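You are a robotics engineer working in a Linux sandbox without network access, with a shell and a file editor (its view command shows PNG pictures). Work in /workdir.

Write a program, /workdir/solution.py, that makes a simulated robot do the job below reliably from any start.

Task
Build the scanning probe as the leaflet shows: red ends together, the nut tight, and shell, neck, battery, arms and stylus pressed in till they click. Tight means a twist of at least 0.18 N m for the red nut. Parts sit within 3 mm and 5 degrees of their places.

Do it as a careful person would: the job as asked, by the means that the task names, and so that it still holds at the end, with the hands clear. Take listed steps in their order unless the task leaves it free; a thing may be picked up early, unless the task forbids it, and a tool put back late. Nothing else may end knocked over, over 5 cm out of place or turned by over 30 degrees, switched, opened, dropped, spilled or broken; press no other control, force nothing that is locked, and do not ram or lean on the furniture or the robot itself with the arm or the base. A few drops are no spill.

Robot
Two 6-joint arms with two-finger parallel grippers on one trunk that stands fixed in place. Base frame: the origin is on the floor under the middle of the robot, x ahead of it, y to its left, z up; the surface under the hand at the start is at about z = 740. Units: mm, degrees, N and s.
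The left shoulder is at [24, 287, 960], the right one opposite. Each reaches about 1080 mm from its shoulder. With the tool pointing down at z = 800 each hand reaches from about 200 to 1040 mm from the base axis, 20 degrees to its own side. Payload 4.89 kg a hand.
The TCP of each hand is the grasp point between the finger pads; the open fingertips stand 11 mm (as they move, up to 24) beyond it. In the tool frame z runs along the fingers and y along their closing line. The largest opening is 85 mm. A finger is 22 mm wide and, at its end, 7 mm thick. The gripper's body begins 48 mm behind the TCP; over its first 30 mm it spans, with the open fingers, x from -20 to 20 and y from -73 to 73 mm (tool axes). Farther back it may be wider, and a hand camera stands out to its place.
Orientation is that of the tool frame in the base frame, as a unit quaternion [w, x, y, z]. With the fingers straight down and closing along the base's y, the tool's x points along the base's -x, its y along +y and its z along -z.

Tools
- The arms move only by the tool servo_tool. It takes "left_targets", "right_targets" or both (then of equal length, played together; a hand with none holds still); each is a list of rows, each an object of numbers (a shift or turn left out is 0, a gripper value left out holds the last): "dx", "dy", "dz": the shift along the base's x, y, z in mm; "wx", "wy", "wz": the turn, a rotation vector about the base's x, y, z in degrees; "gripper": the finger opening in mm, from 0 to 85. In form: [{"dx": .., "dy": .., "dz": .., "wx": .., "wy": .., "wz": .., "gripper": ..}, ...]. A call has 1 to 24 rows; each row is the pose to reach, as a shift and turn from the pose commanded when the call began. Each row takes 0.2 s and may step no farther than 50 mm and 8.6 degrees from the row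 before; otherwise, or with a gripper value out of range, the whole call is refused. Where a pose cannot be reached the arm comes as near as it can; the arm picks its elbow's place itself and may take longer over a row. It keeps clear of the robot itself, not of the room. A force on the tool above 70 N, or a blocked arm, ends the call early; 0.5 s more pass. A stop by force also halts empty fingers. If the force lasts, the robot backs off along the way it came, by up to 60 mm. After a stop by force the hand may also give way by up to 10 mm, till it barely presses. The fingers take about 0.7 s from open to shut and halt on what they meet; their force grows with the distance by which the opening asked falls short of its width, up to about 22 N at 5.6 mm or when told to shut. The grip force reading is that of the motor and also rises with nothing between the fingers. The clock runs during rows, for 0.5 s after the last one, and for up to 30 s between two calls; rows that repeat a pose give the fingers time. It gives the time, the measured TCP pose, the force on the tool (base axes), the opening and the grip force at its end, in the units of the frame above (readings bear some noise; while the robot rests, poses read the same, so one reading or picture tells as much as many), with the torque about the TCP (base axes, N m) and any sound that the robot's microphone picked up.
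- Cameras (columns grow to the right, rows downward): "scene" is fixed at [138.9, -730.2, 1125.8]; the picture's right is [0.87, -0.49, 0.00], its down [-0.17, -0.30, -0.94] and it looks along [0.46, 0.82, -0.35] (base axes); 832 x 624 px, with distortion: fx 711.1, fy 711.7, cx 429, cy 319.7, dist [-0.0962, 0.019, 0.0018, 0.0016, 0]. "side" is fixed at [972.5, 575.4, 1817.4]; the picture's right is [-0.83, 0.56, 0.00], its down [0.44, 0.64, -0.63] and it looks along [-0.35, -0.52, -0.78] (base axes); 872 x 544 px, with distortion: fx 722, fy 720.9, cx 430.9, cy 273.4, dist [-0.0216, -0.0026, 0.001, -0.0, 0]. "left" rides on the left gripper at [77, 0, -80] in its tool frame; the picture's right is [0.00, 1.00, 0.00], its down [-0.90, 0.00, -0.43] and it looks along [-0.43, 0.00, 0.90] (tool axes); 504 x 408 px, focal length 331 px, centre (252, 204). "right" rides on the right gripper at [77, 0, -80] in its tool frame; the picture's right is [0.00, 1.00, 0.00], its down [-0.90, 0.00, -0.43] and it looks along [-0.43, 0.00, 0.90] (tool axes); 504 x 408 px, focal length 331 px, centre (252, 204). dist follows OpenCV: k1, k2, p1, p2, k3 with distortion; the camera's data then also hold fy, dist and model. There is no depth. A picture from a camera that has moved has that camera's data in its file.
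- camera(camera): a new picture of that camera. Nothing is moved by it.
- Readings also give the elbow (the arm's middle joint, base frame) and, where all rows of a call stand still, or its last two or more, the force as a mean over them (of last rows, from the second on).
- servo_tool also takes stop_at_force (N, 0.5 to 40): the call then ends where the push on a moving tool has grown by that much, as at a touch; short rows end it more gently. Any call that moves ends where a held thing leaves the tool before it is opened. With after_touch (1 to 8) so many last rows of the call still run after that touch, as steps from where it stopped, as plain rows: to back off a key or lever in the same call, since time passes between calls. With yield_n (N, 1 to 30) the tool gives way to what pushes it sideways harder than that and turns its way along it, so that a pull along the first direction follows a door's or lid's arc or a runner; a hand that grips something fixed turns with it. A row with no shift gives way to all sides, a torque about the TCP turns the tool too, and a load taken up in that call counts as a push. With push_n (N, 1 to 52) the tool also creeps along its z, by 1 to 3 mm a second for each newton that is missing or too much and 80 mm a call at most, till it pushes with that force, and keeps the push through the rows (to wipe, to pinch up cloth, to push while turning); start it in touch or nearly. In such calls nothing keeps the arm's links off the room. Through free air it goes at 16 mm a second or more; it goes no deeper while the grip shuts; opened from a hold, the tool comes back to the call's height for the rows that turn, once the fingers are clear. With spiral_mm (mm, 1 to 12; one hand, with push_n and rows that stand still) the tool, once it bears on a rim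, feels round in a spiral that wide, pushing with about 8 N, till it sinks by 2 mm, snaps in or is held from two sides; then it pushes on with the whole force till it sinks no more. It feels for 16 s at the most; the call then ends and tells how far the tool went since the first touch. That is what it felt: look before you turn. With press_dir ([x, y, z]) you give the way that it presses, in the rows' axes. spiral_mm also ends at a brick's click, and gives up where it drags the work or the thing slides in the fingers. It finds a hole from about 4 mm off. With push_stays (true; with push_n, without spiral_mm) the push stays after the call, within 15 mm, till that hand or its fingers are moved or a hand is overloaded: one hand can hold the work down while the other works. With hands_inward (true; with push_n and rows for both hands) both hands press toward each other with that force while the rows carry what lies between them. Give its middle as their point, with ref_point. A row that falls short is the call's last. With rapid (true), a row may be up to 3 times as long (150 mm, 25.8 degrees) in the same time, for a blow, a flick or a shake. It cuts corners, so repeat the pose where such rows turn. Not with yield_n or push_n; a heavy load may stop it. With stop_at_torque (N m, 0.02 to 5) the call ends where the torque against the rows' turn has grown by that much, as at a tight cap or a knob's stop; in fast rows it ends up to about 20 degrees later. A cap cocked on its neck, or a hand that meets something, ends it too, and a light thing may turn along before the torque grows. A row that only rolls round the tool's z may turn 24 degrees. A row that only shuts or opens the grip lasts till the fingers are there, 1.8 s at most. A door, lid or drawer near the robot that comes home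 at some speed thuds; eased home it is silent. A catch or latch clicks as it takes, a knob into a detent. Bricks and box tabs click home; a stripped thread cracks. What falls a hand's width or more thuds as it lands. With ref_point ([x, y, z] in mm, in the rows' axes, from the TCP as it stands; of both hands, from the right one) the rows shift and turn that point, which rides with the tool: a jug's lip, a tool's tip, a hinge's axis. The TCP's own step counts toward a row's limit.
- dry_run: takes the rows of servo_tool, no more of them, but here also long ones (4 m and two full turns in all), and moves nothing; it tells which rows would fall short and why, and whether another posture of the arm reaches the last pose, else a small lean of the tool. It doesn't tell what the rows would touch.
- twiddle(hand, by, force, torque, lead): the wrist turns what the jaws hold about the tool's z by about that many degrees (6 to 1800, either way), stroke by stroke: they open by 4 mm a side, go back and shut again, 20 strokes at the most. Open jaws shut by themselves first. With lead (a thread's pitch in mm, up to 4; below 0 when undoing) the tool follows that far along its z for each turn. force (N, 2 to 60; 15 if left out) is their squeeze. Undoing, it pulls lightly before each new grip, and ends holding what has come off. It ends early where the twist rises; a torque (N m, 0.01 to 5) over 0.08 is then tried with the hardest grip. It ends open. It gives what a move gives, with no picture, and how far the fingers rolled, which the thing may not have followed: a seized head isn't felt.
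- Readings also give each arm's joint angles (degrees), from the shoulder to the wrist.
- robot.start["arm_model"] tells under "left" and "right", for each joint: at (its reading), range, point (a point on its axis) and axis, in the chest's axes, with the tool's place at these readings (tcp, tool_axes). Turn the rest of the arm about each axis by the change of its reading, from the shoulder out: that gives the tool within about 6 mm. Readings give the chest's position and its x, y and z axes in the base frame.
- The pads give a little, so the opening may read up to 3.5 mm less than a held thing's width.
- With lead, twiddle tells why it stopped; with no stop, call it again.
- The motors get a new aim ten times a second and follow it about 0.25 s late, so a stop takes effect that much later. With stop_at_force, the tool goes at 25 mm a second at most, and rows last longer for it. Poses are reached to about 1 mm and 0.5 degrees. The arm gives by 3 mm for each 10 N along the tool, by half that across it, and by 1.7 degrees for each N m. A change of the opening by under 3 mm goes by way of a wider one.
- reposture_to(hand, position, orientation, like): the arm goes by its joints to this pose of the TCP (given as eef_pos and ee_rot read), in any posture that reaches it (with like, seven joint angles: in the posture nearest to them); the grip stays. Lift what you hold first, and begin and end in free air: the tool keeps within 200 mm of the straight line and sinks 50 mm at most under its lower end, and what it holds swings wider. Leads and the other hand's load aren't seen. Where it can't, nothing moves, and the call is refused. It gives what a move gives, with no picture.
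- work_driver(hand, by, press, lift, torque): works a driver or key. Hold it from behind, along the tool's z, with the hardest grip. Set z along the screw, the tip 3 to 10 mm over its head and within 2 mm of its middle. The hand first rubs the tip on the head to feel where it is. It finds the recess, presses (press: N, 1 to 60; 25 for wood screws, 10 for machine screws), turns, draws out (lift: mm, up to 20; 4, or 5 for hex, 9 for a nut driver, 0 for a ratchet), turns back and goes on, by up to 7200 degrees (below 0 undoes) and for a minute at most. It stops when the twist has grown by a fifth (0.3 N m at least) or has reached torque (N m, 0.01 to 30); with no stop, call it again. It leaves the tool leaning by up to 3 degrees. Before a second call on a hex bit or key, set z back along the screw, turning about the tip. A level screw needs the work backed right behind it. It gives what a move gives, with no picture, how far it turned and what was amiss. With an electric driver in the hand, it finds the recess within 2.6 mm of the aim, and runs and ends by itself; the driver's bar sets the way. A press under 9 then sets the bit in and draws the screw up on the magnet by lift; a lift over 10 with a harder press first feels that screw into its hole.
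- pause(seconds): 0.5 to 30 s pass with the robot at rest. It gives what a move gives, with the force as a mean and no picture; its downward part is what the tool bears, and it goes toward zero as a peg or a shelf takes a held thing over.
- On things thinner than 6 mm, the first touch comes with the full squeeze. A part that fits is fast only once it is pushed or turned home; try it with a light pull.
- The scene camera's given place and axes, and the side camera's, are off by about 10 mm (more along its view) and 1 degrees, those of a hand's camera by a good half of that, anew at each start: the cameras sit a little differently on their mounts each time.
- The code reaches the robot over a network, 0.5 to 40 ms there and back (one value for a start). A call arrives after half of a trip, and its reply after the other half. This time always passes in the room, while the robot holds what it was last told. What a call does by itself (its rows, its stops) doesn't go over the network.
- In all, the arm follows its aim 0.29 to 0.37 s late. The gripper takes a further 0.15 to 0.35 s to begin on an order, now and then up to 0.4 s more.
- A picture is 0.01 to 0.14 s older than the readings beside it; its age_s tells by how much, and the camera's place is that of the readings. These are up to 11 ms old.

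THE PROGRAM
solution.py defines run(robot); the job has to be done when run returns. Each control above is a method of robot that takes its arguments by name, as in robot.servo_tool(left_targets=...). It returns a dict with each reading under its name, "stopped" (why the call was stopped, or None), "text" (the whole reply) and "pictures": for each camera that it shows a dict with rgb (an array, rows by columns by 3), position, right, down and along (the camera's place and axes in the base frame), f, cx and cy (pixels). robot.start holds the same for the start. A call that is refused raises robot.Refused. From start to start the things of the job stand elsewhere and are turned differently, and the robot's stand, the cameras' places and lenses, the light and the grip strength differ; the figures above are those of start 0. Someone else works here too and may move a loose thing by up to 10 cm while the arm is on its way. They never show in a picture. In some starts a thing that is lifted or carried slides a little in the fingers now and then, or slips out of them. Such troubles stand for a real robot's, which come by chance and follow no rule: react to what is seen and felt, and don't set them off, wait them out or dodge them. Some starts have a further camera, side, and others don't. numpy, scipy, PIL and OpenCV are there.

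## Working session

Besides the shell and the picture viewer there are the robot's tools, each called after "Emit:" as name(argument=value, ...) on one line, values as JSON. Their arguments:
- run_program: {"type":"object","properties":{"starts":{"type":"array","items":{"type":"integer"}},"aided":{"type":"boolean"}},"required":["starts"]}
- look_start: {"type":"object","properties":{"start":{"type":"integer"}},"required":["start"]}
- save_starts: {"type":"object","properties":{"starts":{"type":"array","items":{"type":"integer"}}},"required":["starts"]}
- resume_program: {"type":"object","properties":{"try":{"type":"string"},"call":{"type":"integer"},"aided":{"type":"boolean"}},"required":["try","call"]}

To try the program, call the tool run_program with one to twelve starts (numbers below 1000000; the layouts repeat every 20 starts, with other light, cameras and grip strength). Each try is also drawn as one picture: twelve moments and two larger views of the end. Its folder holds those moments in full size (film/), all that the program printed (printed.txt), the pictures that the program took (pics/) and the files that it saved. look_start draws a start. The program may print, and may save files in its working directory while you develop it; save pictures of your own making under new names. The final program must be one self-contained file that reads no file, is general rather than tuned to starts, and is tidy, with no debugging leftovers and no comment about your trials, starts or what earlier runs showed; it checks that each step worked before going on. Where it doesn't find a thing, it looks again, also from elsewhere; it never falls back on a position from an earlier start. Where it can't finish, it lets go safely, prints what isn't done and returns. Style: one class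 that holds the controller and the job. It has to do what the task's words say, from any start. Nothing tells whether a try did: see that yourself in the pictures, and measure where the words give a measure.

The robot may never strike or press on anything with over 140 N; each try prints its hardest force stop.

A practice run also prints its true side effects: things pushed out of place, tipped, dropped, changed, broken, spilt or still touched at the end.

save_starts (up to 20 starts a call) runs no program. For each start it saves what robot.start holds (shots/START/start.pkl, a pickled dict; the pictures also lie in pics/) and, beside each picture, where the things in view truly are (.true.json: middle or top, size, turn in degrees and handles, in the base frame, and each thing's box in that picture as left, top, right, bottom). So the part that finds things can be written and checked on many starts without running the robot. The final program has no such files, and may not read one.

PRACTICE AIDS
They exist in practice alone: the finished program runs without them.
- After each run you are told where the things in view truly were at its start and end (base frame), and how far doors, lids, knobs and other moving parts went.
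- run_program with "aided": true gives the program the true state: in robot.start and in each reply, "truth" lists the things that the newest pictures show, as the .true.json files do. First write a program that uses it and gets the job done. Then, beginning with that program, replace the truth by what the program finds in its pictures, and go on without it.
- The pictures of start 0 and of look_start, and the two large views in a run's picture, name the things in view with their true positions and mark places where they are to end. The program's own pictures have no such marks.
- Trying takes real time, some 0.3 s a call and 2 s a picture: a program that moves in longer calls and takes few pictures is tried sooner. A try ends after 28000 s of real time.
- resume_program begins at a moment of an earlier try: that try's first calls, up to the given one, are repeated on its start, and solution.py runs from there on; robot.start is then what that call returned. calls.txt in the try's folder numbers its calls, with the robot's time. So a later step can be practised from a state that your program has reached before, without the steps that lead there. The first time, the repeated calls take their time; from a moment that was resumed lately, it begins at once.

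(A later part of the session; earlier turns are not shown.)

View /workdir/start0/pics/000_scene.png

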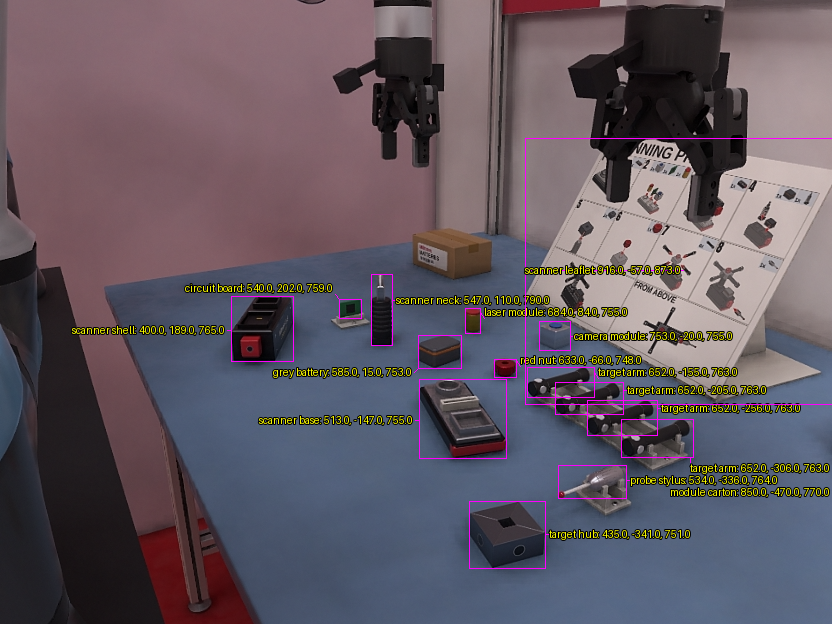

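```bash
cd /workdir; grep -n "tighten_nut" runs/012_start124/log.txt; awk '/tighten_nut/{f=1} f' runs/012_start124/log.txt | cut -c1-230 | head -150
```

```text
373: 355.8   > tighten_nut 
 355.8   > tighten_nut 
 359.9    . l  [ 420.6  479.3 1019.4] [-0.1  0.2 -0. ] n15 g85 err [ 0.6 -0.7 -0.6] 0.3 F [-0.5  1.1  0. ] T [-0.03, -0.03, -0.02] w 85.1 
 359.9    > hold_work right 56
 364.6     . r  [570.7 -92.6 842.3] [ -0.  -35.   89.7] n20 g85 err [ 0.5 -0.1  1.1] 0.1 F [-0.2 -1.   0.1] T [-0.01, -0.02, -0.01] w 85.2 
 364.6     > find_work right
 364.6      LOOK 41 right shell [569.0, -18.0, 782.0] -89.0 neck [569.0, 22.0, 849.0] -90.0 hub [569.0, 21.0, 874.0] -90.0 nut [569.0, 22.0, 901.0] -36.0
 364.6      fit 41 base 7 0.65 [570.  -11.9 740. ] y-89.4 d [ 1.8 -0.5 -0. ] [0.  0.  0.7]
 364.6      fit 41 hub 2 0.67 [568.7  20.4 863.6] y2.6 d [ 0.1 -0.  -0.1] [0.  0.  2.2]
 366.6     . r  [571.1 -82.7 825. ] [  0.  -34.9  90.4] n4 g70 err [0.4 0.1 0.2] 0.2 F [ 0.4  0.2 -0.3] T [0.01, 0.02, -0.01] w 70.3 
 369.5     . r  [570.  -60.1 791.9] [  0.  -34.9  90.4] n11 gNone err [-0.5 -0.2 -0.1] 0.2 F [ 0.1  0.3 -0.2] T [0.04, 0.03, 0.02] w 70.3 {'stop_at_force': 6}
 372.0     . r  [569.9 -60.  792. ] [ -0.  -34.9  90.6] n1 g0 err [-0.6 -0.1  0. ] 0.1 F [ 0.1 -0.  -0.1] T [-0.03, 0.02, -0.02] w 55.8 
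 375.7    . l  [569.6  21.1 964.5] [ -0.    0.1 -20. ] n15 g41 err [-0.1  0.7 -0.6] 0.1 F [ 0.8 -1.1  0. ] T [0.03, 0.01, 0.03] w 41.0 
 378.5    . l  [570.4  19.7 921.2] [  0.  -0. -20.] n11 gNone err [ 0.7 -0.7  1.1] 0.0 F [ 0.1  0.  -0.1] T [0.02, 0.01, 0.03] w 41.0 {'stop_at_force': 6}
 444.9    . l twiddle [568.7  21.7 918.6] [   0.6   -0.2 -180. ]  F [ 0.   0.1 -0.1] T [0.02, 0.01, -0.04] w 40.5 {'by': 1800, 'lead': 1.25, 'torque': 0.26} fingers rolled: 1060.0 strokes: 7
 509.1    . l twiddle [569.   21.3 916.2] [  -0.6   -0.5 -179.5]  F [-0.  -0.1  0.2] T [0.01, 0.04, -0.03] w 39.3 {'by': 1800, 'lead': 1.25, 'torque': 0.26} fingers rolled: 900.0 strokes: 6
 544.0    . l twiddle [568.9  21.6 916.1] [ -0.3   0.5 -45.4]  F [ 0.  -0.2 -0.2] T [0.0, 0.01, 0.02] w 39.4 {'by': 1800, 'lead': 1.25, 'torque': 0.26} fingers rolled: 202.0 strokes: 4 stopped: the twist at the wrist rose to the t
 544.0    > let_go left 60
 545.3     . l  [568.9  21.6 916.1] [ -0.3   0.5 -45.4] n1 g51.4 err [0. 0. 0.] 0.0 F [-0.2  0.1  0. ] T [0.0, -0.01, 0.02] w 51.6 
 546.9     . l  [568.8  21.6 975.9] [ -0.3   0.4 -45.4] n5 gNone err [-0.7  0.1 -0.2] 0.1 F [-0.1  0.4 -0.2] T [0.0, 0.02, 0.02] w 51.6 
 546.9    > find_work left
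 546.9     LOOK 42 left shell [569.0, -18.0, 782.0] -89.0 neck [569.0, 22.0, 849.0] -90.0 hub [569.0, 21.0, 874.0] -90.0 nut [569.0, 22.0, 893.0] -60.0
 546.9     fit 42 base 7 0.49 [571.8 -11.2 740. ] y-90.7 d [-0.6  1.8 -0. ] [ 0.   0.  -1.2]
 546.9     fit 42 hub 2 0.49 [570.1  21.7 863.3] y0.2 d [-1.1  0.7 -0.4] [-0.  -0.  -1.1]
 546.9    > let_go right 70
 548.6     . r  [569.8 -60.  792. ] [  0.  -35.1  90.5] n1 g67.8 err [-0.7 -0.1  0. ] 0.1 F [-0.  -0.1  0. ] T [-0.02, -0.01, 0.0] w 68.4 
 550.3     . r  [571.3 -99.9 848.5] [  0.1 -35.   90.6] n5 gNone err [ 0.4  0.1 -0.8] 0.1 F [ 0.5 -0.5 -0.7] T [-0.04, 0.01, -0.01] w 68.4 
 550.3   > turn_work 180.0
 555.0    . r  [ 419.8 -479.  1020.1] [-0.1 -0.2  0.2] n20 g85 err [-0.2  1.   0.1] 0.3 F [-0.7  0.2  0. ] T [0.0, -0.02, -0.01] w 85.2 
 555.0    > hold_work left 46
 557.4     . l  [550.1  20.9 950.3] [-0.1  0.2 -0.8] n9 g85 err [-0.1 -0.4  0.4] 0.3 F [0.3 0.4 0.2] T [0.02, -0.01, 0.0] w 85.2 
 557.4     > find_work left
 557.4      LOOK 43 left shell [569.0, -18.0, 782.0] -89.0 neck [569.0, 22.0, 849.0] -90.0 hub [569.0, 21.0, 874.0] -90.0 nut [569.0, 22.0, 893.0] -60.0
 557.4      fit 43 base 7 0.71 [569.6  -9.8 740. ] y-89.9 d [-1.4 -2.3  0. ] [-0.   0.   0.8]
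 557.4      fit 43 hub 2 0.69 [568.5  22.4 863.8] y0.1 d [ 1.1 -0.7  0.5] [ 0.   0.  -0.9]
 559.4     . l  [548.   23.3 930.1] [-0.3 -0.2  0. ] n4 g60 err [0.6 0.9 0.2] 0.4 F [-0.1  0.   0.1] T [-0.02, -0.01, 0.01] w 60.5 
 562.2     . l  [547.5  22.1 890.6] [ 0.3  0.  -0. ] n11 gNone err [ 0.1 -0.3  0.7] 0.4 F [-0.1  0.1 -0.2] T [0.02, 0.01, 0.01] w 60.5 {'stop_at_force': 6}
 564.1     . l  [547.7  21.3 890.8] [ 0.3  0.1 -0.1] n1 g0 err [ 0.3 -1.1  0.9] 0.4 F [-0.7 -2.   0. ] T [0.01, 0.02, -0.03] w 46.1 
 569.2    . l  [603.8  12.6 890.7] [ -0.    0.2 -94.1] n22 gNone err [0.2 0.5 0.8] 0.4 F [0.6 1.5 3.3] T [0.06, 0.01, 0.31] w 46.1 
 570.2    . l  [601.8  12.4 890.5] [  0.1   0.2 -90.8] n2 gNone err [-0.   0.2  0.6] 0.9 F [1.4 0.2 3.5] T [0.03, -0.03, -0.31] w 46.1 
 570.2    > find_work left
 570.2     LOOK 44 left shell [562.0, -10.0, 782.0] -178.0 neck [602.0, -9.0, 849.0] -179.0 hub [602.0, -8.0, 874.0] 180.0 nut [602.0, -9.0, 893.0] -149.0
 570.2     fit 44 base 7 0.77 [570.3  -9.2 740. ] y-178.2 d [-0.7 -0.6  0. ] [0.  0.  1.8]
 570.2     fit 44 hub 2 0.62 [602.2  -8.6 863.3] y-90.0 d [-1.2  0.4 -0.3] [-0. -0.  0.]
 570.2   > install arm
 570.2    > pick_up arm
 570.2     plan arm right 16.5 [ 697.8 -205.4  763.4] y-0.0 [602.2 -20.1 874.3] y90.0
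 574.0     . r  [ 643.1 -205.9  812.5] [ -0.2 -30.    0. ] n13 g85 err [ 0.5 -0.5  0.1] 0.2 F [-0.1 -0.4 -0.4] T [0.0, 0.04, 0.01] w 85.2 
 574.0     LOOK 45 right shell [562.0, -10.0, 782.0] -178.0 neck [602.0, -9.0, 849.0] -179.0 hub [602.0, -8.0, 874.0] -180.0 nut [602.0, -9.0, 893.0] -149.0
 574.0     refind 45 arm 0.43 [ 697.5 -205.2  763.4] y-0.1 d [-0.3  0.2  0. ] [ 0.  -0.  -0.1]
 574.0     > take right arm
 575.6      . r  [ 641.2 -205.3  798.4] [ -0.1 -30.    0. ] n4 g28 err [-1.1 -0.2 -1. ] 0.2 F [-0.1 -0.3  0.6] T [0.01, -0.02, -0.04] w 28.6 
 577.6      . r  [ 642.3 -204.9  777.1] [ -0.1 -30.    0. ] n7 gNone err [-0.   0.2  0.4] 0.2 F [ 0.2 -0.4  0.1] T [0.0, 0.01, -0.01] w 28.6 {'stop_at_force': 8}
 578.9      . r  [ 642.3 -204.9  777.1] [ -0.1 -30.    0. ] n1 g0 err [-0.   0.2  0.4] 0.2 F [ 0.1 -0.1  0. ] T [-0.02, -0.01, 0.01] w 14.1 
 580.6      . r  [ 642.5 -204.8  792.2] [ -0.1 -30.   -0. ] n5 gNone err [0.2 0.3 0.5] 0.2 F [-0.1  0.  -0.2] T [0.01, 0.02, 0.0] w 14.1 {'stop_at_force': 15}
 580.6     < take True
 582.1    . r  [ 641.9 -205.4  813.6] [ -0.1 -30.    0. ] n4 gNone err [-0.4 -0.3  0.7] 0.2 F [ 0.3 -0.3 -0.5] T [0.05, 0.0, 0.0] w 14.1 
 585.8    . r  [ 602.3 -191.7  888.7] [  0.3 -30.3  89.9] n15 gNone err [-0.1 -0.   0.7] 0.4 F [-0.3  0.6 -0.7] T [0.03, 0.01, -0.01] w 14.1 
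 587.6    . r  [ 602.1 -101.4  889.4] [ -0.2 -30.   90. ] n6 gNone err [-0.2  0.3  1.4] 0.2 F [-0.1 -0.8  0.1] T [0.0, 0.05, 0.02] w 14.1 
 587.6    > find_work right
 587.6     LOOK 46 right shell [562.0, -10.0, 782.0] -178.0 neck [602.0, -9.0, 849.0] -179.0 hub [602.0, -8.0, 874.0] -180.0 nut [602.0, -9.0, 893.0] -149.0
 587.6     > check_grip arm
 587.6      fit 46 arm 1 0.63 [603.  -45.7 876.2] y89.7 d [ 0.4 -0.2  1. ] [ 0.2 -1.1 -0.3]
 587.6     < check_grip 0.63
 587.6     fit 46 base 7 0.68 [571.1 -10.7 740. ] y-177.9 d [-0.8  1.6 -0. ] [-0.   0.   0.3]
 587.6     fit 46 hub 2 0.48 [602.3  -8.6 863.3] y-90.0 d [-0.   0.1  0. ] [-0. -0. -0.]
 587.6    > feel_in right 11.4
 589.7     . r  [602.3 -89.4 887.9] [ -0.2 -29.   90.7] n5 gNone err [-0.2 -0.1 -0.3] 0.3 F [ 0.1  0.1 -0.1] T [-0.01, -0.04, 0.0] w 14.1 {'stop_at_force': 10}
 591.4     . r  [602.5 -84.7 888.6] [ -0.3 -29.   90.6] n5 gNone err [ 0.  -1.4  0.4] 0.2 F [-0.6 -3.4  1.7] T [0.01, 0.02, 0.03] w 14.1 {'stop_at_force': 12}
 591.4    > press right True
 593.2     . r  [602.3 -75.  888.8] [ -0.2 -29.2  90.8] n6 gNone err [-0.1 -1.2  0.4] 0.4 F [-2.1 -3.7  3. ] T [0.11, 0.03, 0.06] w 14.1 {'stop_at_force': 12} heard: snap
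 594.3     . r  [602.2 -75.1 888.8] [ -0.2 -29.2  90.8] n2 gNone err [ 0.3  0.2 -0.2] 0.4 F [-0.6 -1.1  0.5] T [0.05, 0.0, 0.07] w 14.1 
 594.3    < press True
 594.3    > let_go right 60
 596.0     . r  [602.1 -75.  888.9] [  0.1 -28.6  90.8] n1 g26.1 err [ 0.2  0.3 -0.1] 0.5 F [ 0.1  0.  -0.2] T [0.03, 0.0, 0.01] w 25.5 
 597.6     . r  [ 602.5 -104.   941.7] [ -0.  -28.7  90.5] n5 gNone err [0.5 0.3 0.2] 0.2 F [ 0.6  0.7 -0.1] T [0.03, -0.04, 0.0] w 25.5 
 597.6    > find_work right
 597.6     LOOK 47 right shell [562.0, -10.0, 782.0] -178.0 neck [602.0, -9.0, 849.0] -179.0 hub [602.0, -8.0, 874.0] -180.0 nut [602.0, -9.0, 893.0] -149.0
 597.6     fit 47 base 7 0.77 [570.8 -10.4 740. ] y-178.0 d [ 0.3 -0.3 -0. ] [-0.   0.  -0.1]
 597.6     fit 47 hub 3 0.65 [602.5  -8.9 862.9] y-90.0 d [ 0.3  0.2 -0.4] [-0.  0. -0.]
 597.6   > let_go left 60
 599.3    . l  [601.2  12.5 889.7] [  0.1   0.2 -90.2] n1 g58.1 err [-0.6  0.3 -0.2] 0.3 F [0.1 0.1 1.1] T [-0.01, -0.03, 0.01] w 58.2 
 601.0    . l  [602.   12.  950.4] [  0.1   0.1 -90.2] n5 gNone err [ 0.2 -0.2  0.5] 0.2 F [1.2 0.2 0. ] T [-0.02, 0.01, 0.01] w 58.2 
 601.0   > turn_work 90.0
 605.7    . r  [ 419.6 -480.1 1020. ] [0.  0.1 0. ] n19 g85 err [-0.4 -0.1  0. ] 0.1 F [-0.2 -0.7 -0.1] T [0.02, -0.04, 0.0] w 85.3 
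 605.7    > hold_work left 46
 609.4     . l  [580.9 -10.3 950.2] [0.3 0.1 2.1] n15 g85 err [-0.2 -0.3  0.3] 0.4 F [-0.2 -0.1  0.3] T [0.02, 0.01, 0.04] w 85.2 
 609.4     > find_work left
 609.4      LOOK 48 left shell [562.0, -10.0, 782.0] -178.0 neck [602.0, -9.0, 849.0] -179.0 hub [602.0, -8.0, 874.0] -180.0 nut [602.0, -9.0, 893.0] -149.0
 609.4      fit 48 base 7 0.75 [570.2  -8.9 740. ] y-178.0 d [ 0.5 -1.6  0. ] [ 0. -0.  0.]
 609.4      fit 48 hub 3 0.71 [602.4  -7.7 863.4] y-89.2 d [0.4 0.5 0.5] [-0.  -0.   0.7]
 611.2     . l  [581.1  -7.7 929.2] [-0.3  0.   2.1] n4 g60 err [ 0.6  0.8 -0.7] 0.3 F [-0.7 -0.7  0. ] T [0.02, -0.01, 0.02] w 60.4 
 613.9     . l  [580.3  -8.2 889.8] [-0.3 -0.1  2.1] n10 gNone err [-0.2  0.3 -0.1] 0.4 F [ 0.  -0.1 -0. ] T [0.01, 0.0, 0.02] w 60.4 {'stop_at_force': 6}
 616.0     . l  [580.3  -8.5 889.8] [-0.  -0.1  2.1] n1 g0 err [-0.2 -0.  -0.1] 0.1 F [ 0.  -0.5  0.1] T [0.03, 0.02, -0.02] w 46.5 
 621.1    . l  [572.6 -19.5 889.4] [  0.1   0.1 -94. ] n22 gNone err [ 0.6 -0.3 -0.5] 0.5 F [ 1.1  1.6 -0.9] T [0.03, -0.13, 0.21] w 46.1 
 622.1    . l  [570.5 -18.2 889.7] [ -0.    0.2 -90.3] n2 gNone err [ 0.2  0.9 -0.2] 0.4 F [-0.8  2.1  0.3] T [0.03, 0.11, -0.17] w 46.1 
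 622.1    > find_work left
 622.1     LOOK 49 left shell [569.0, 0.0, 782.0] 92.0 neck [570.0, -40.0, 849.0] 92.0 hub [570.0, -39.0, 874.0] 89.0 nut [570.0, -40.0, 893.0] 122.0
 622.1     fit 49 base 7 0.56 [569.3  -8.9 740. ] y92.1 d [-0.   0.9  0. ] [0.  0.  2.1]
 622.1     fit 49 hub 3 0.67 [570.4 -39.8 863.2] y179.5 d [-0.1 -1.3 -0.4] [ 0.  -0.  -0.5]
 622.1   > install arm
 622.1    > pick_up arm
 622.1     plan arm right 22.6 [ 697.8 -255.7  763.4] y-0.0 [570.3 -51.3 874.2] y89.5
 626.1     . r  [ 643.4 -255.4  811.1] [  0.  -29.7  -0.1] n13 g85 err [ 0.8  0.3 -1.3] 0.4 F [0.4 0.7 0. ] T [0.01, -0.01, -0.02] w 85.3 
 626.1     LOOK 50 right shell [569.0, 0.0, 782.0] 92.0 neck [570.0, -40.0, 849.0] 92.0 hub [570.0, -39.0, 874.0] 90.0 nut [570.0, -40.0, 893.0] 122.0
 626.1     refind 50 arm 0.44 [ 697.8 -255.2  763.4] y-0.2 d [-0.   0.5 -0. ] [-0.  -0.  -0.2]
 626.1     > take right arm
 627.8      . r  [ 642.5 -254.3  799.1] [  0.  -29.8  -0.1] n4 g28 err [-0.1  0.7 -0.3] 0.2 F [ 1.   0.2 -1.4] T [0.05, 0.02, 0.02] w 28.4 
 629.9      . r  [ 643.3 -254.5  778. ] [  0.  -29.8  -0.1] n7 gNone err [0.7 0.5 1.3] 0.2 F [ 0.1 -0.1  0. ] T [0.03, -0.02, 0.03] w 28.4 {'stop_at_force': 8}
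 631.4      . r  [ 643.2 -254.5  778. ] [ -0.3 -30.2  -0.1] n1 g0 err [0.6 0.5 1.3] 0.3 F [ 0.2 -0.2  0.2] T [0.01, 0.0, 0.0] w 14.0 
 633.0      . r  [ 643.2 -254.6  792.4] [ -0.3 -30.2  -0.1] n5 gNone err [0.6 0.4 0.7] 0.3 F [ 0.1  0.  -0.4] T [-0.01, -0.02, 0.0] w 14.0 {'stop_at_force': 15}
 633.0     < take True
 634.5    . r  [ 642.2 -255.1  804.5] [ -0.3 -30.2  -0.1] n4 gNone err [-0.4 -0.1 -0.1] 0.3 F [-0.5  0.1  0.1] T [0.0, -0.01, 0.01] w 14.0 
 638.2    . r  [ 567.6 -222.3  889.2] [ -0.1 -30.4  89.4] n15 gNone err [-1.1 -0.   0.4] 0.3 F [ 0.5  0.6 -1. ] T [-0.02, -0.02, -0.02] w 14.0 
 640.1    . r  [ 569.8 -131.7  888.3] [ -0.  -30.3  89.4] n6 gNone err [ 0.3  0.6 -0.5] 0.2 F [ 0.  -0.1 -0.2] T [-0.02, 0.01, 0.01] w 14.0 
 640.1    > find_work right
 640.1     LOOK 51 right shell [569.0, 0.0, 782.0] 92.0 neck [570.0, -40.0, 849.0] 92.0 hub [570.0, -40.0, 874.0] 90.0 nut [570.0, -40.0, 893.0] 122.0
 640.1     > check_grip arm
 640.1      fit 51 arm 1 0.62 [571.1 -77.1 874.3] y89.4 d [0.2 0.  0.8] [-0.  -1.1  0. ]
 640.1     < check_grip 0.62
 640.1     fit 51 base 7 0.79 [569.8  -8.5 740. ] y92.3 d [ 0.4 -0.4  0. ] [-0.   0.   0.1]
 640.1     fit 51 hub 3 0.56 [570.5 -39.8 863.3] y-179.4 d [-0.2 -0.   0. ] [ 0.  -0.   1.1]
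 640.1    > feel_in right 11.4
 642.2     . r  [ 571.3 -119.4  889.6] [ -0.  -28.9  90.5] n5 gNone err [-0.1  0.3  0.6] 0.2 F [-0.   0.  -0.1] T [0.0, -0.01, 0.05] w 14.0 {'stop_at_force': 10}
 643.7     . r  [ 571.2 -115.   889.8] [ -0.1 -28.9  90.6] n4 gNone err [-0.1 -1.3  0.8] 0.2 F [-1.1 -2.6  0.9] T [0.03, 0.02, 0.0] w 14.0 {'stop_at_force': 12}
 643.7    > press right True
 645.6     . r  [ 570.6 -105.   889.3] [  0.1 -29.   90.4] n6 gNone err [-0.4 -0.8  0.1] 0.2 F [-1.6 -2.5  1.7] T [0.04, 0.02, -0.01] w 14.0 {'stop_at_force': 12} heard: snap
 646.7     . r  [ 570.8 -105.   889.3] [  0.1 -29.1  90.4] n2 gNone err [ 0.1  0.2 -0.2] 0.2 F [-1.6  0.1 -0.7] T [0.02, 0.06, -0.15] w 14.0 
 646.7    < press True
 646.7    > let_go right 60
 648.0     . r  [ 570.5 -105.8  889.4] [  0.1 -29.1  90.4] n1 g26.0 err [-0.2 -0.6 -0.1] 0.2 F [-0.3  0.8  0. ] T [0.01, 0.02, 0.0] w 26.7 
 649.7     . r  [ 570.3 -135.4  943.4] [  0.1 -29.1  90.4] n5 gNone err [-0.7 -1.   1.4] 0.2 F [-0.1 -0.8  0.4] T [-0.02, 0.01, -0.03] w 26.7 
 649.7    > find_work right
 649.7     LOOK 52 right shell [569.0, 0.0, 782.0] 92.0 neck [570.0, -40.0, 849.0] 92.0 hub [570.0, -40.0, 874.0] 90.0 nut [570.0, -40.0, 893.0] 122.0
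 649.7     fit 52 base 7 0.80 [569.7  -8.3 740. ] y92.3 d [ 0.2  0.1 -0. ] [-0.  0.  0.]
 649.7     fit 52 hub 4 0.57 [570.8 -39.8 863.2] y-179.9 d [-0.3  0.1 -0.1] [-0.  -0.  -0.5]
 649.7   > let_go left 60
 651.4    . l  [570.6 -18.4 889.7] [ -0.    0.2 -90. ] n1 g58.1 err [ 0.3  0.7 -0.2] 0.2 F [-0.2  0.4 -0. ] T [0.01, 0.01, 0.02] w 58.2 
 653.1    . l  [569.4 -19.2 951. ] [ -0.    0.2 -90. ] n5 gNone err [-0.9 -0.1  1.1] 0.2 F [-0.6  0.1 -0.1] T [0.03, 0.02, -0.02] w 58.2 
 653.1   > turn_work 1.4210854715202004e-14
 657.6    . r  [ 420.4 -481.1 1020.2] [ 0.1 -0.   0.2] n19 g85 err [ 0.4 -1.1  0.2] 0.3 F [-0.3 -0.1  0.3] T [0.01, 0.02, -0.01] w 84.9 
 657.6    > hold_work left 46
 661.3     . l  [548.3 -41.3 949.6] [0.2 0.1 1.9] n15 g85 err [-0.7  0.1 -0.3] 0.4 F [ 0.  -0.5  0.1] T [-0.01, 0.0, 0.0] w 85.1 
 661.3     > find_work left
 661.3      LOOK 53 left shell [569.0, 0.0, 782.0] 92.0 neck [570.0, -40.0, 849.0] 92.0 hub [570.0, -40.0, 874.0] 90.0 nut [570.0, -40.0, 893.0] 122.0
 661.3      fit 53 base 7 0.73 [569.3  -6.9 740. ] y92.3 d [ 1.4  0.4 -0. ] [-0.  0.  0.]
 661.3      fit 53 hub 4 0.60 [570.5 -38.6 863.8] y-180.0 d [-0.2  0.2  0.6] [ 0.   0.  -0.1]
 663.3     . l  [548.3 -40.1 930.1] [-0.  -0.3  2.5] n4 g60 err [-0.3 -0.1  0.2] 0.4 F [-0.7  0.2  0.3] T [-0.02, 0.02, 0.01] w 60.6 
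 666.2     . l  [548.4 -38.7 889.7] [-0.  -0.3  2.5] n11 gNone err [-0.2  1.3 -0.2] 0.4 F [-0.  -0.2 -0.2] T [-0.02, -0.02, -0.01] w 60.6 {'stop_at_force': 6}
 668.0     . l  [548.4 -39.6 889.9] [-0.  -0.2  2.4] n1 g0 err [-0.2  0.4  0. ] 0.3 F [-0.1 -0.6  1.4] T [-0.02, 0.0, -0.01] w 46.3 
 673.1    . l  [539.   15.2 890. ] [ -0.2  -0.  -94.1] n22 gNone err [0.3 0.2 0.1] 0.4 F [-1.5  1.3  0.4] T [0.02, 0.01, 0.28] w 46.0 
```

```bash
cd /workdir; tail -75 runs/012_start124/log.txt | cut -c1-230
```

```text
 742.7    . r  [ 570.9 -152.2  887.9] [ -0.1 -29.7  90.1] n15 gNone err [-0.5  0.6  0.3] 0.4 F [-0.3  0.2  0.5] T [0.01, -0.02, -0.01] w 14.1 
 744.5    . r  [570.5 -63.1 886.8] [ -0.3 -30.2  90.6] n6 gNone err [-0.4 -0.3 -0.8] 0.4 F [ 0.3  0.  -0.5] T [-0.02, -0.02, -0.03] w 14.1 
 744.5    > find_work right
 744.5     LOOK 61 right shell [574.0, -9.0, 782.0] -84.0 neck [570.0, 30.0, 849.0] -85.0 hub [570.0, 30.0, 874.0] -89.0 nut [570.0, 30.0, 893.0] -56.0
 744.5     > check_grip arm
 744.5      fit 61 arm 1 0.63 [570.7  -7.6 874.2] y90.7 d [0.1 0.1 1. ] [-0.1 -1.   0.1]
 744.5     < check_grip 0.63
 744.5     fit 61 base 7 0.60 [573.8  -2.1 740. ] y-84.3 d [1.  0.4 0. ] [0.  0.  0.2]
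 744.5     fit 61 hub 5 0.54 [570.3  30.4 863.2] y1.1 d [-0.  0. -0.] [-0.   0.   0.8]
 744.5    > feel_in right 11.4
 746.8     . r  [571.3 -50.4 887.2] [ -0.3 -29.2  91.1] n5 gNone err [-0.6 -0.2 -0.3] 0.3 F [ 0.3  0.5 -0.1] T [-0.02, 0.04, 0.0] w 14.1 {'stop_at_force': 10}
 748.3     . r  [571.5 -44.8 888.4] [ -0.3 -29.2  91.2] n4 gNone err [-0.3 -0.6  0.9] 0.4 F [-0.3 -0.9  0.6] T [0.05, -0.01, 0.01] w 14.1 {'stop_at_force': 12}
 748.3    > press right True
 750.1     . r  [571.2 -36.1 888.2] [ -0.2 -29.3  90.9] n6 gNone err [-0.3 -1.4  0.6] 0.4 F [-2.6 -3.2  2.2] T [0.11, 0.02, -0.05] w 14.1 {'stop_at_force': 12} heard: snap
 751.2     . r  [571.1 -36.1 888.2] [ -0.2 -29.2  90.9] n2 gNone err [0.2 0.  0.1] 0.3 F [-1.4 -1.3 -0.6] T [0.04, -0.04, -0.07] w 14.1 
 751.2    < press True
 751.2    > let_go right 60
 752.5     . r  [571.2 -36.1 887.7] [ -0.  -28.8  90.8] n1 g26.1 err [ 0.3  0.  -0.4] 0.3 F [-0.3 -0.2 -0. ] T [-0.04, 0.01, -0.02] w 26.8 
 754.1     . r  [570.9 -65.4 939.5] [ -0.  -28.8  90.8] n5 gNone err [-0.6 -0.1 -1.1] 0.3 F [0.7 0.3 0.3] T [-0.02, -0.01, -0.01] w 26.8 
 754.1    > find_work right
 754.1     LOOK 62 right shell [574.0, -9.0, 782.0] -84.0 neck [570.0, 30.0, 849.0] -85.0 hub [570.0, 31.0, 874.0] -89.0 nut [570.0, 30.0, 893.0] -56.0
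 754.1     fit 62 base 7 0.73 [573.9  -2.1 739.9] y-84.3 d [ 0.   0.1 -0. ] [ 0.  -0.  -0.1]
 754.1     fit 62 hub 6 0.61 [570.6  30.1 863.3] y0.8 d [ 0.3 -0.3  0.1] [-0.   0.  -0.3]
 754.1   > install stylus
 754.1    > pick_up stylus
 754.1     plan stylus right 9.2 [ 574.4 -387.3  764.2] y0.1 [581.3 -77.3 777.1] y95.7
 758.5     . r  [ 544.  -387.1  858.5] [  0.1 -30.1   0.1] n15 g85 err [-1.4  0.3  0. ] 0.2 F [-0.1 -0.4  0.1] T [0.03, -0.02, 0.0] w 85.1 
 760.1     . r  [ 546.3 -387.1  812.8] [  0.1 -30.1   0.2] n5 g85 err [0.9 0.3 0.5] 0.2 F [-0.1 -0.5 -0.1] T [0.03, -0.02, 0.02] w 85.1 
 760.1     LOOK 63 right shell [574.0, -9.0, 782.0] -84.0 neck [570.0, 30.0, 849.0] -85.0 hub [570.0, 31.0, 874.0] -89.0 nut [570.0, 30.0, 893.0] -56.0
 760.1     refind 63 stylus 0.73 [ 574.4 -385.4  764.2] y0.1 d [-0.1  2.   0. ] [0. 0. 0.]
 760.1     > take right stylus
 761.8      . r  [ 545.7 -385.8  799.1] [  0.1 -30.1   0.2] n4 g30 err [ 0.4 -0.4 -0.2] 0.2 F [ 1.3 -0.2  0.4] T [0.03, -0.01, -0.01] w 30.2 
 763.5      . r  [ 545.9 -385.5  787.1] [  0.1 -30.1   0.2] n5 gNone err [ 0.6 -0.1  1.2] 0.2 F [-0.  -0.   0.1] T [0.03, -0.01, -0.05] w 30.2 {'stop_at_force': 8}
 764.9      . r  [ 545.9 -385.5  787.1] [  0.1 -30.1   0.2] n1 g0 err [ 0.6 -0.1  1.2] 0.2 F [ 0.1 -0.1  0.1] T [0.02, -0.02, -0.01] w 16.2 
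 766.6      . r  [ 546.  -385.6  801.1] [  0.1 -30.1   0.2] n5 gNone err [ 0.7 -0.2  0.2] 0.2 F [-0.1  0.  -0.1] T [-0.01, 0.0, 0.01] w 16.2 {'stop_at_force': 15}
 766.6     < take True
 770.5    . r  [ 595.2 -218.9  800.5] [ -0.1 -30.   95.5] n16 gNone err [-0.2  0.8  0.5] 0.3 F [-0.7  0.7 -0.3] T [0.0, 0.0, -0.04] w 16.2 
 772.4    . r  [ 586.9 -131.   800.1] [ -0.1 -30.   95.5] n6 gNone err [ 0.4 -0.8  0.1] 0.3 F [ 0.1  0.4 -0.2] T [0.0, -0.01, 0.02] w 16.2 
 772.4    > find_work right
 772.4     LOOK 64 right shell [574.0, -9.0, 782.0] -84.0 neck [570.0, 30.0, 849.0] -85.0 hub [570.0, 31.0, 874.0] -89.0 nut [570.0, 30.0, 893.0] -56.0
 772.4     > check_grip stylus
 772.4      fit 64 stylus 1 0.74 [ 584.9 -102.7  777.3] y95.2 d [ 0.1 -0.1  0.4] [ 0.1 -0.7 -0.2]
 772.4     < check_grip 0.74
 772.4     fit 64 base 7 0.48 [571.6  -4.6 739.9] y-82.1 d [ 2.3 -2.5 -0. ] [-0.   0.   2.2]
 772.4     fit 64 hub 6 0.00 [570.6  30.1 863.3] y0.8 d [0. 0. 0.] [-0. -0.  0.]
 772.4    > feel_in right 9.6
 774.5     . r  [ 587.5 -120.3  799. ] [ -0.2 -29.4  98.4] n5 gNone err [-0.  -0.7 -1. ] 0.2 F [ 0.   0.1 -0.1] T [-0.01, -0.02, -0.02] w 16.2 {'stop_at_force': 10}
 776.0     . r  [ 587.  -114.6  799.9] [ -0.2 -29.4  98.4] n4 gNone err [ 0.3 -1.  -0.1] 0.2 F [ 0.  -0.1 -0.1] T [-0.02, 0.0, 0.01] w 16.2 {'stop_at_force': 12}
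 776.0    > press right True
 777.3     . r  [ 586.9 -112.   800.6] [ -0.1 -28.7  98.3] n5 gNone err [ 1.3 -6.   0.7] 0.7 F [ 1.1  0.9 -0.1] T [0.02, -0.01, 0.01] w 16.2 {'stop_at_force': 12} stopped in row 4 (right hand): the force on the tool changed by as 
 778.9     . r  [ 586.8 -110.6  800.6] [  0.  -28.   98.2] n5 gNone err [ 1.2 -5.6  0.7] 1.4 F [  1.  -12.8   1.6] T [0.02, -0.02, 0.01] w 16.2 {'stop_at_force': 14.5} stopped in row 5 (right hand): the force on the tool changed b
 780.5     . r  [ 586.7 -108.2  801.5] [  0.  -27.2  98.1] n5 gNone err [ 1.4 -4.2  1.3] 2.2 F [  1.2 -14.1   1.1] T [-0.34, 0.01, -0.01] w 16.2 {'stop_at_force': 17}
 781.8     . r  [ 587.2 -107.   802. ] [  0.  -27.2  98.1] n3 gNone err [ 2.2 -4.2  1.7] 2.2 F [  0.7 -15.3   1.1] T [-0.34, -0.02, 0.03] w 16.2 {'stop_at_force': 20} heard: pop
 783.1     . r  [ 587.2 -106.5  802. ] [ -0.  -27.   98.1] n3 gNone err [ 2.5 -4.8  1.5] 2.4 F [  1.4 -17.8   1.5] T [-0.36, -0.02, 0.02] w 16.2 {'stop_at_force': 23}
 784.1     . r  [ 586.5 -108.2  801. ] [  0.  -28.   98.2] n2 gNone err [1.1 0.6 0.2] 1.4 F [0.1 0.2 0.4] T [-0.02, -0.01, 0.04] w 16.2 
 784.1    < press False
 784.1    ! install RuntimeError("the stylus doesn't go home")
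 784.1   ! build RuntimeError("the stylus doesn't go home")
 784.1  Traceback (most recent call last):
  File "/workdir/dev/logged.py", line 75, in run
    try: getattr(b,job)() if isinstance(job,str) else job(b,P)
         ~~~~~~~~~~~~~~^^
  File "/workdir/dev/logged.py", line 59, in f
    try: r=getattr(P.ProbeBuilder,name)(s,*a,**k)
           ~~~~~~~~~~~~~~~~~~~~~~~~~~~~^^^^^^^^^^
  File "/workdir/runs/012_start124/probe_used.py", line 1046, in build
    self.install(self.part("stylus"), KINDS["stylus"].seats[0])
    ~~~~~~~~~~~~^^^^^^^^^^^^^^^^^^^^^^^^^^^^^^^^^^^^^^^^^^^^^^^
  File "/workdir/dev/logged.py", line 59, in f
    try: r=getattr(P.ProbeBuilder,name)(s,*a,**k)
           ~~~~~~~~~~~~~~~~~~~~~~~~~~~~^^^^^^^^^^
  File "/workdir/runs/012_start124/probe_used.py", line 975, in install
    raise RuntimeError(f"the {body.name} doesn't go home")
RuntimeError: the stylus doesn't go home
```

```bash
cd /workdir; awk '$1>=673 && $1<=743' runs/012_start124/log.txt | cut -c1-200 | grep -v "^ *[0-9.]* *\. r"; cd dev; K=2 python3 show.py /tmp/m.png 012_start124:64 012_start124:62
```

```text
 673.1    . l  [539.   15.2 890. ] [ -0.2  -0.  -94.1] n22 gNone err [0.3 0.2 0.1] 0.4 F [-1.5  1.3  0.4] T [0.02, 0.01, 0.28] w 46.0 
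 674.2    . l  [537.4  14.8 889.7] [ -0.1  -0.1 -90.3] n2 gNone err [ 0.4 -0.3 -0.2] 0.3 F [ 0.4 -0.6 -0.2] T [0.03, -0.07, -0.25] w 46.0 
 674.2    > find_work left
 674.2     LOOK 54 left shell [577.0, -3.0, 782.0] 5.0 neck [537.0, -7.0, 849.0] 4.0 hub [538.0, -7.0, 874.0] 0.0 nut [537.0, -7.0, 893.0] 33.0
 674.2     fit 54 base 7 0.35 [569.5  -7.8 740. ] y0.9 d [ 0.3 -0.9 -0. ] [-0.   0.   0.9]
 674.2     fit 54 hub 4 0.58 [537.8  -6.8 863.2] y90.3 d [ 0.1 -0.8 -0.3] [ 0.  -0.   0.3]
 674.2   > install arm
 674.2    > pick_up arm
 674.2     plan arm right 21.7 [ 697.8 -306.   763.4] y-0.0 [537.8 -18.3 874.2] y90.3
 677.8     LOOK 55 right shell [577.0, -3.0, 782.0] 5.0 neck [537.0, -7.0, 849.0] 4.0 hub [538.0, -7.0, 874.0] 1.0 nut [537.0, -7.0, 893.0] 33.0
 677.8     refind 55 arm 0.41 [ 697.4 -306.1  763.4] y-0.1 d [-0.4 -0.1  0. ] [-0.   0.  -0.1]
 677.8     > take right arm
 684.5     < take True
 691.5    > find_work right
 691.5     LOOK 56 right shell [577.0, -3.0, 782.0] 5.0 neck [537.0, -7.0, 849.0] 4.0 hub [538.0, -7.0, 874.0] 1.0 nut [537.0, -7.0, 893.0] 33.0
 691.5     > check_grip arm
 691.5      fit 56 arm 1 0.61 [538.2 -43.9 874.6] y90.4 d [0.2 0.1 0.6] [-0.  -0.8  0.1]
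 691.5     < check_grip 0.61
 691.5     fit 56 base 7 0.73 [569.8  -4.6 740. ] y4.6 d [ 0.3  3.2 -0. ] [0.  0.  3.8]
 691.5     fit 56 hub 4 0.53 [537.8  -6.8 863.3] y90.9 d [ 0. -0.  0.] [0.  0.  0.6]
 691.5    > feel_in right 11.4
 695.1    > press right True
 698.1    < press True
 698.1    > let_go right 60
 701.2    > find_work right
 701.2     LOOK 57 right shell [577.0, -3.0, 782.0] 5.0 neck [537.0, -7.0, 849.0] 4.0 hub [538.0, -7.0, 874.0] 1.0 nut [537.0, -7.0, 893.0] 33.0
 701.2     fit 57 base 7 0.73 [570.3  -4.5 739.9] y4.6 d [ 0.6  0.  -0. ] [ 0.   0.  -0.1]
 701.2     fit 57 hub 5 0.58 [538.1  -6.8 863.3] y90.9 d [-0.  -0.3  0.1] [0.  0.  0.1]
 701.2   > let_go left 60
 703.2    . l  [537.5  14.8 889.7] [ -0.2  -0.  -90. ] n1 g58.0 err [ 0.5 -0.3 -0.2] 0.2 F [-0.  -0.1 -0. ] T [-0.01, -0.02, 0.02] w 58.7 
 704.9    . l  [537.1  16.  949.4] [ -0.1  -0.1 -90. ] n5 gNone err [ 0.1  0.9 -0.5] 0.1 F [-0.4  0.1 -0.3] T [0.02, 0.04, 0.01] w 58.7 
 704.9   > turn_work -90.0
 709.4    > hold_work left 46
 713.3     . l  [516.2  -9.4 950. ] [ 0.1 -0.   4.4] n16 g85 err [-0.  -0.5  0.1] 0.2 F [-0.9  0.9  0.2] T [0.05, -0.01, -0.03] w 85.4 
 713.3     > find_work left
 713.3      LOOK 58 left shell [577.0, -3.0, 782.0] 5.0 neck [537.0, -7.0, 849.0] 4.0 hub [538.0, -7.0, 874.0] 1.0 nut [537.0, -7.0, 893.0] 33.0
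 713.3      fit 58 base 7 0.80 [569.5  -3.3 739.9] y4.9 d [-0.7  1.3 -0. ] [-0.   0.   0.3]
 713.3      fit 58 hub 5 0.66 [537.5  -6.  864.2] y90.7 d [-0.3 -0.3  0.8] [-0.   0.  -0.5]
 715.4     . l  [515.7  -7.8 929.8] [ 0.1 -0.   4.8] n4 g60 err [ 0.3  0.1 -0.1] 0.1 F [ 0.5 -0.7 -0.8] T [0.01, -0.02, -0.05] w 60.5 
 718.1     . l  [516.1  -7.2 889.5] [ 0.1 -0.   4.8] n10 gNone err [ 0.7  0.7 -0.4] 0.1 F [-0.9 -0.3  0.3] T [-0.02, 0.02, 0.0] w 60.5 {'stop_at_force': 6}
 720.2     . l  [515.7  -7.2 890. ] [-0.  -0.1  4.7] n1 g0 err [0.3 0.7 0.1] 0.2 F [-0.8 -0.1  1.7] T [-0.02, -0.02, -0.04] w 47.0 
 725.5    . l  [570.9  51.  889.7] [ -0.3  -0.  -94.1] n23 gNone err [-0.3  0.1 -0.2] 0.5 F [-1.1  0.7 -0.2] T [0.02, 0.04, 0.21] w 45.9 
 726.5    . l  [569.8  51.  889.9] [ -0.3  -0.  -90.5] n2 gNone err [0.3 0.  0. ] 0.6 F [-0.8 -0.5 -0.6] T [-0.03, -0.03, -0.29] w 45.9 
 726.5    > find_work left
 726.5     LOOK 59 left shell [574.0, -9.0, 782.0] -84.0 neck [570.0, 30.0, 849.0] -85.0 hub [570.0, 30.0, 874.0] -90.0 nut [570.0, 30.0, 893.0] -56.0
 726.5     fit 59 base 7 0.80 [573.2  -1.2 739.9] y-84.4 d [-2.1  3.7  0. ] [-0.   0.   5.6]
 726.5     fit 59 hub 5 0.59 [570.3  30.4 863.2] y0.3 d [ 0.8  1.4 -0.3] [-0.   0.   0.3]
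 726.5   > install arm
 726.5    > pick_up arm
 726.5     plan arm right 33.4 [ 697.7 -356.3  763.4] y-0.0 [570.4  18.9 874.2] y90.3
 730.0     LOOK 60 right shell [574.0, -9.0, 782.0] -84.0 neck [570.0, 30.0, 849.0] -85.0 hub [570.0, 30.0, 874.0] -90.0 nut [570.0, 30.0, 893.0] -56.0
 730.0     refind 60 arm 0.46 [ 697.6 -356.   763.4] y-0.1 d [-0.2  0.3  0. ] [ 0.  -0.  -0.1]
 730.0     > take right arm
 737.5     < take True
```

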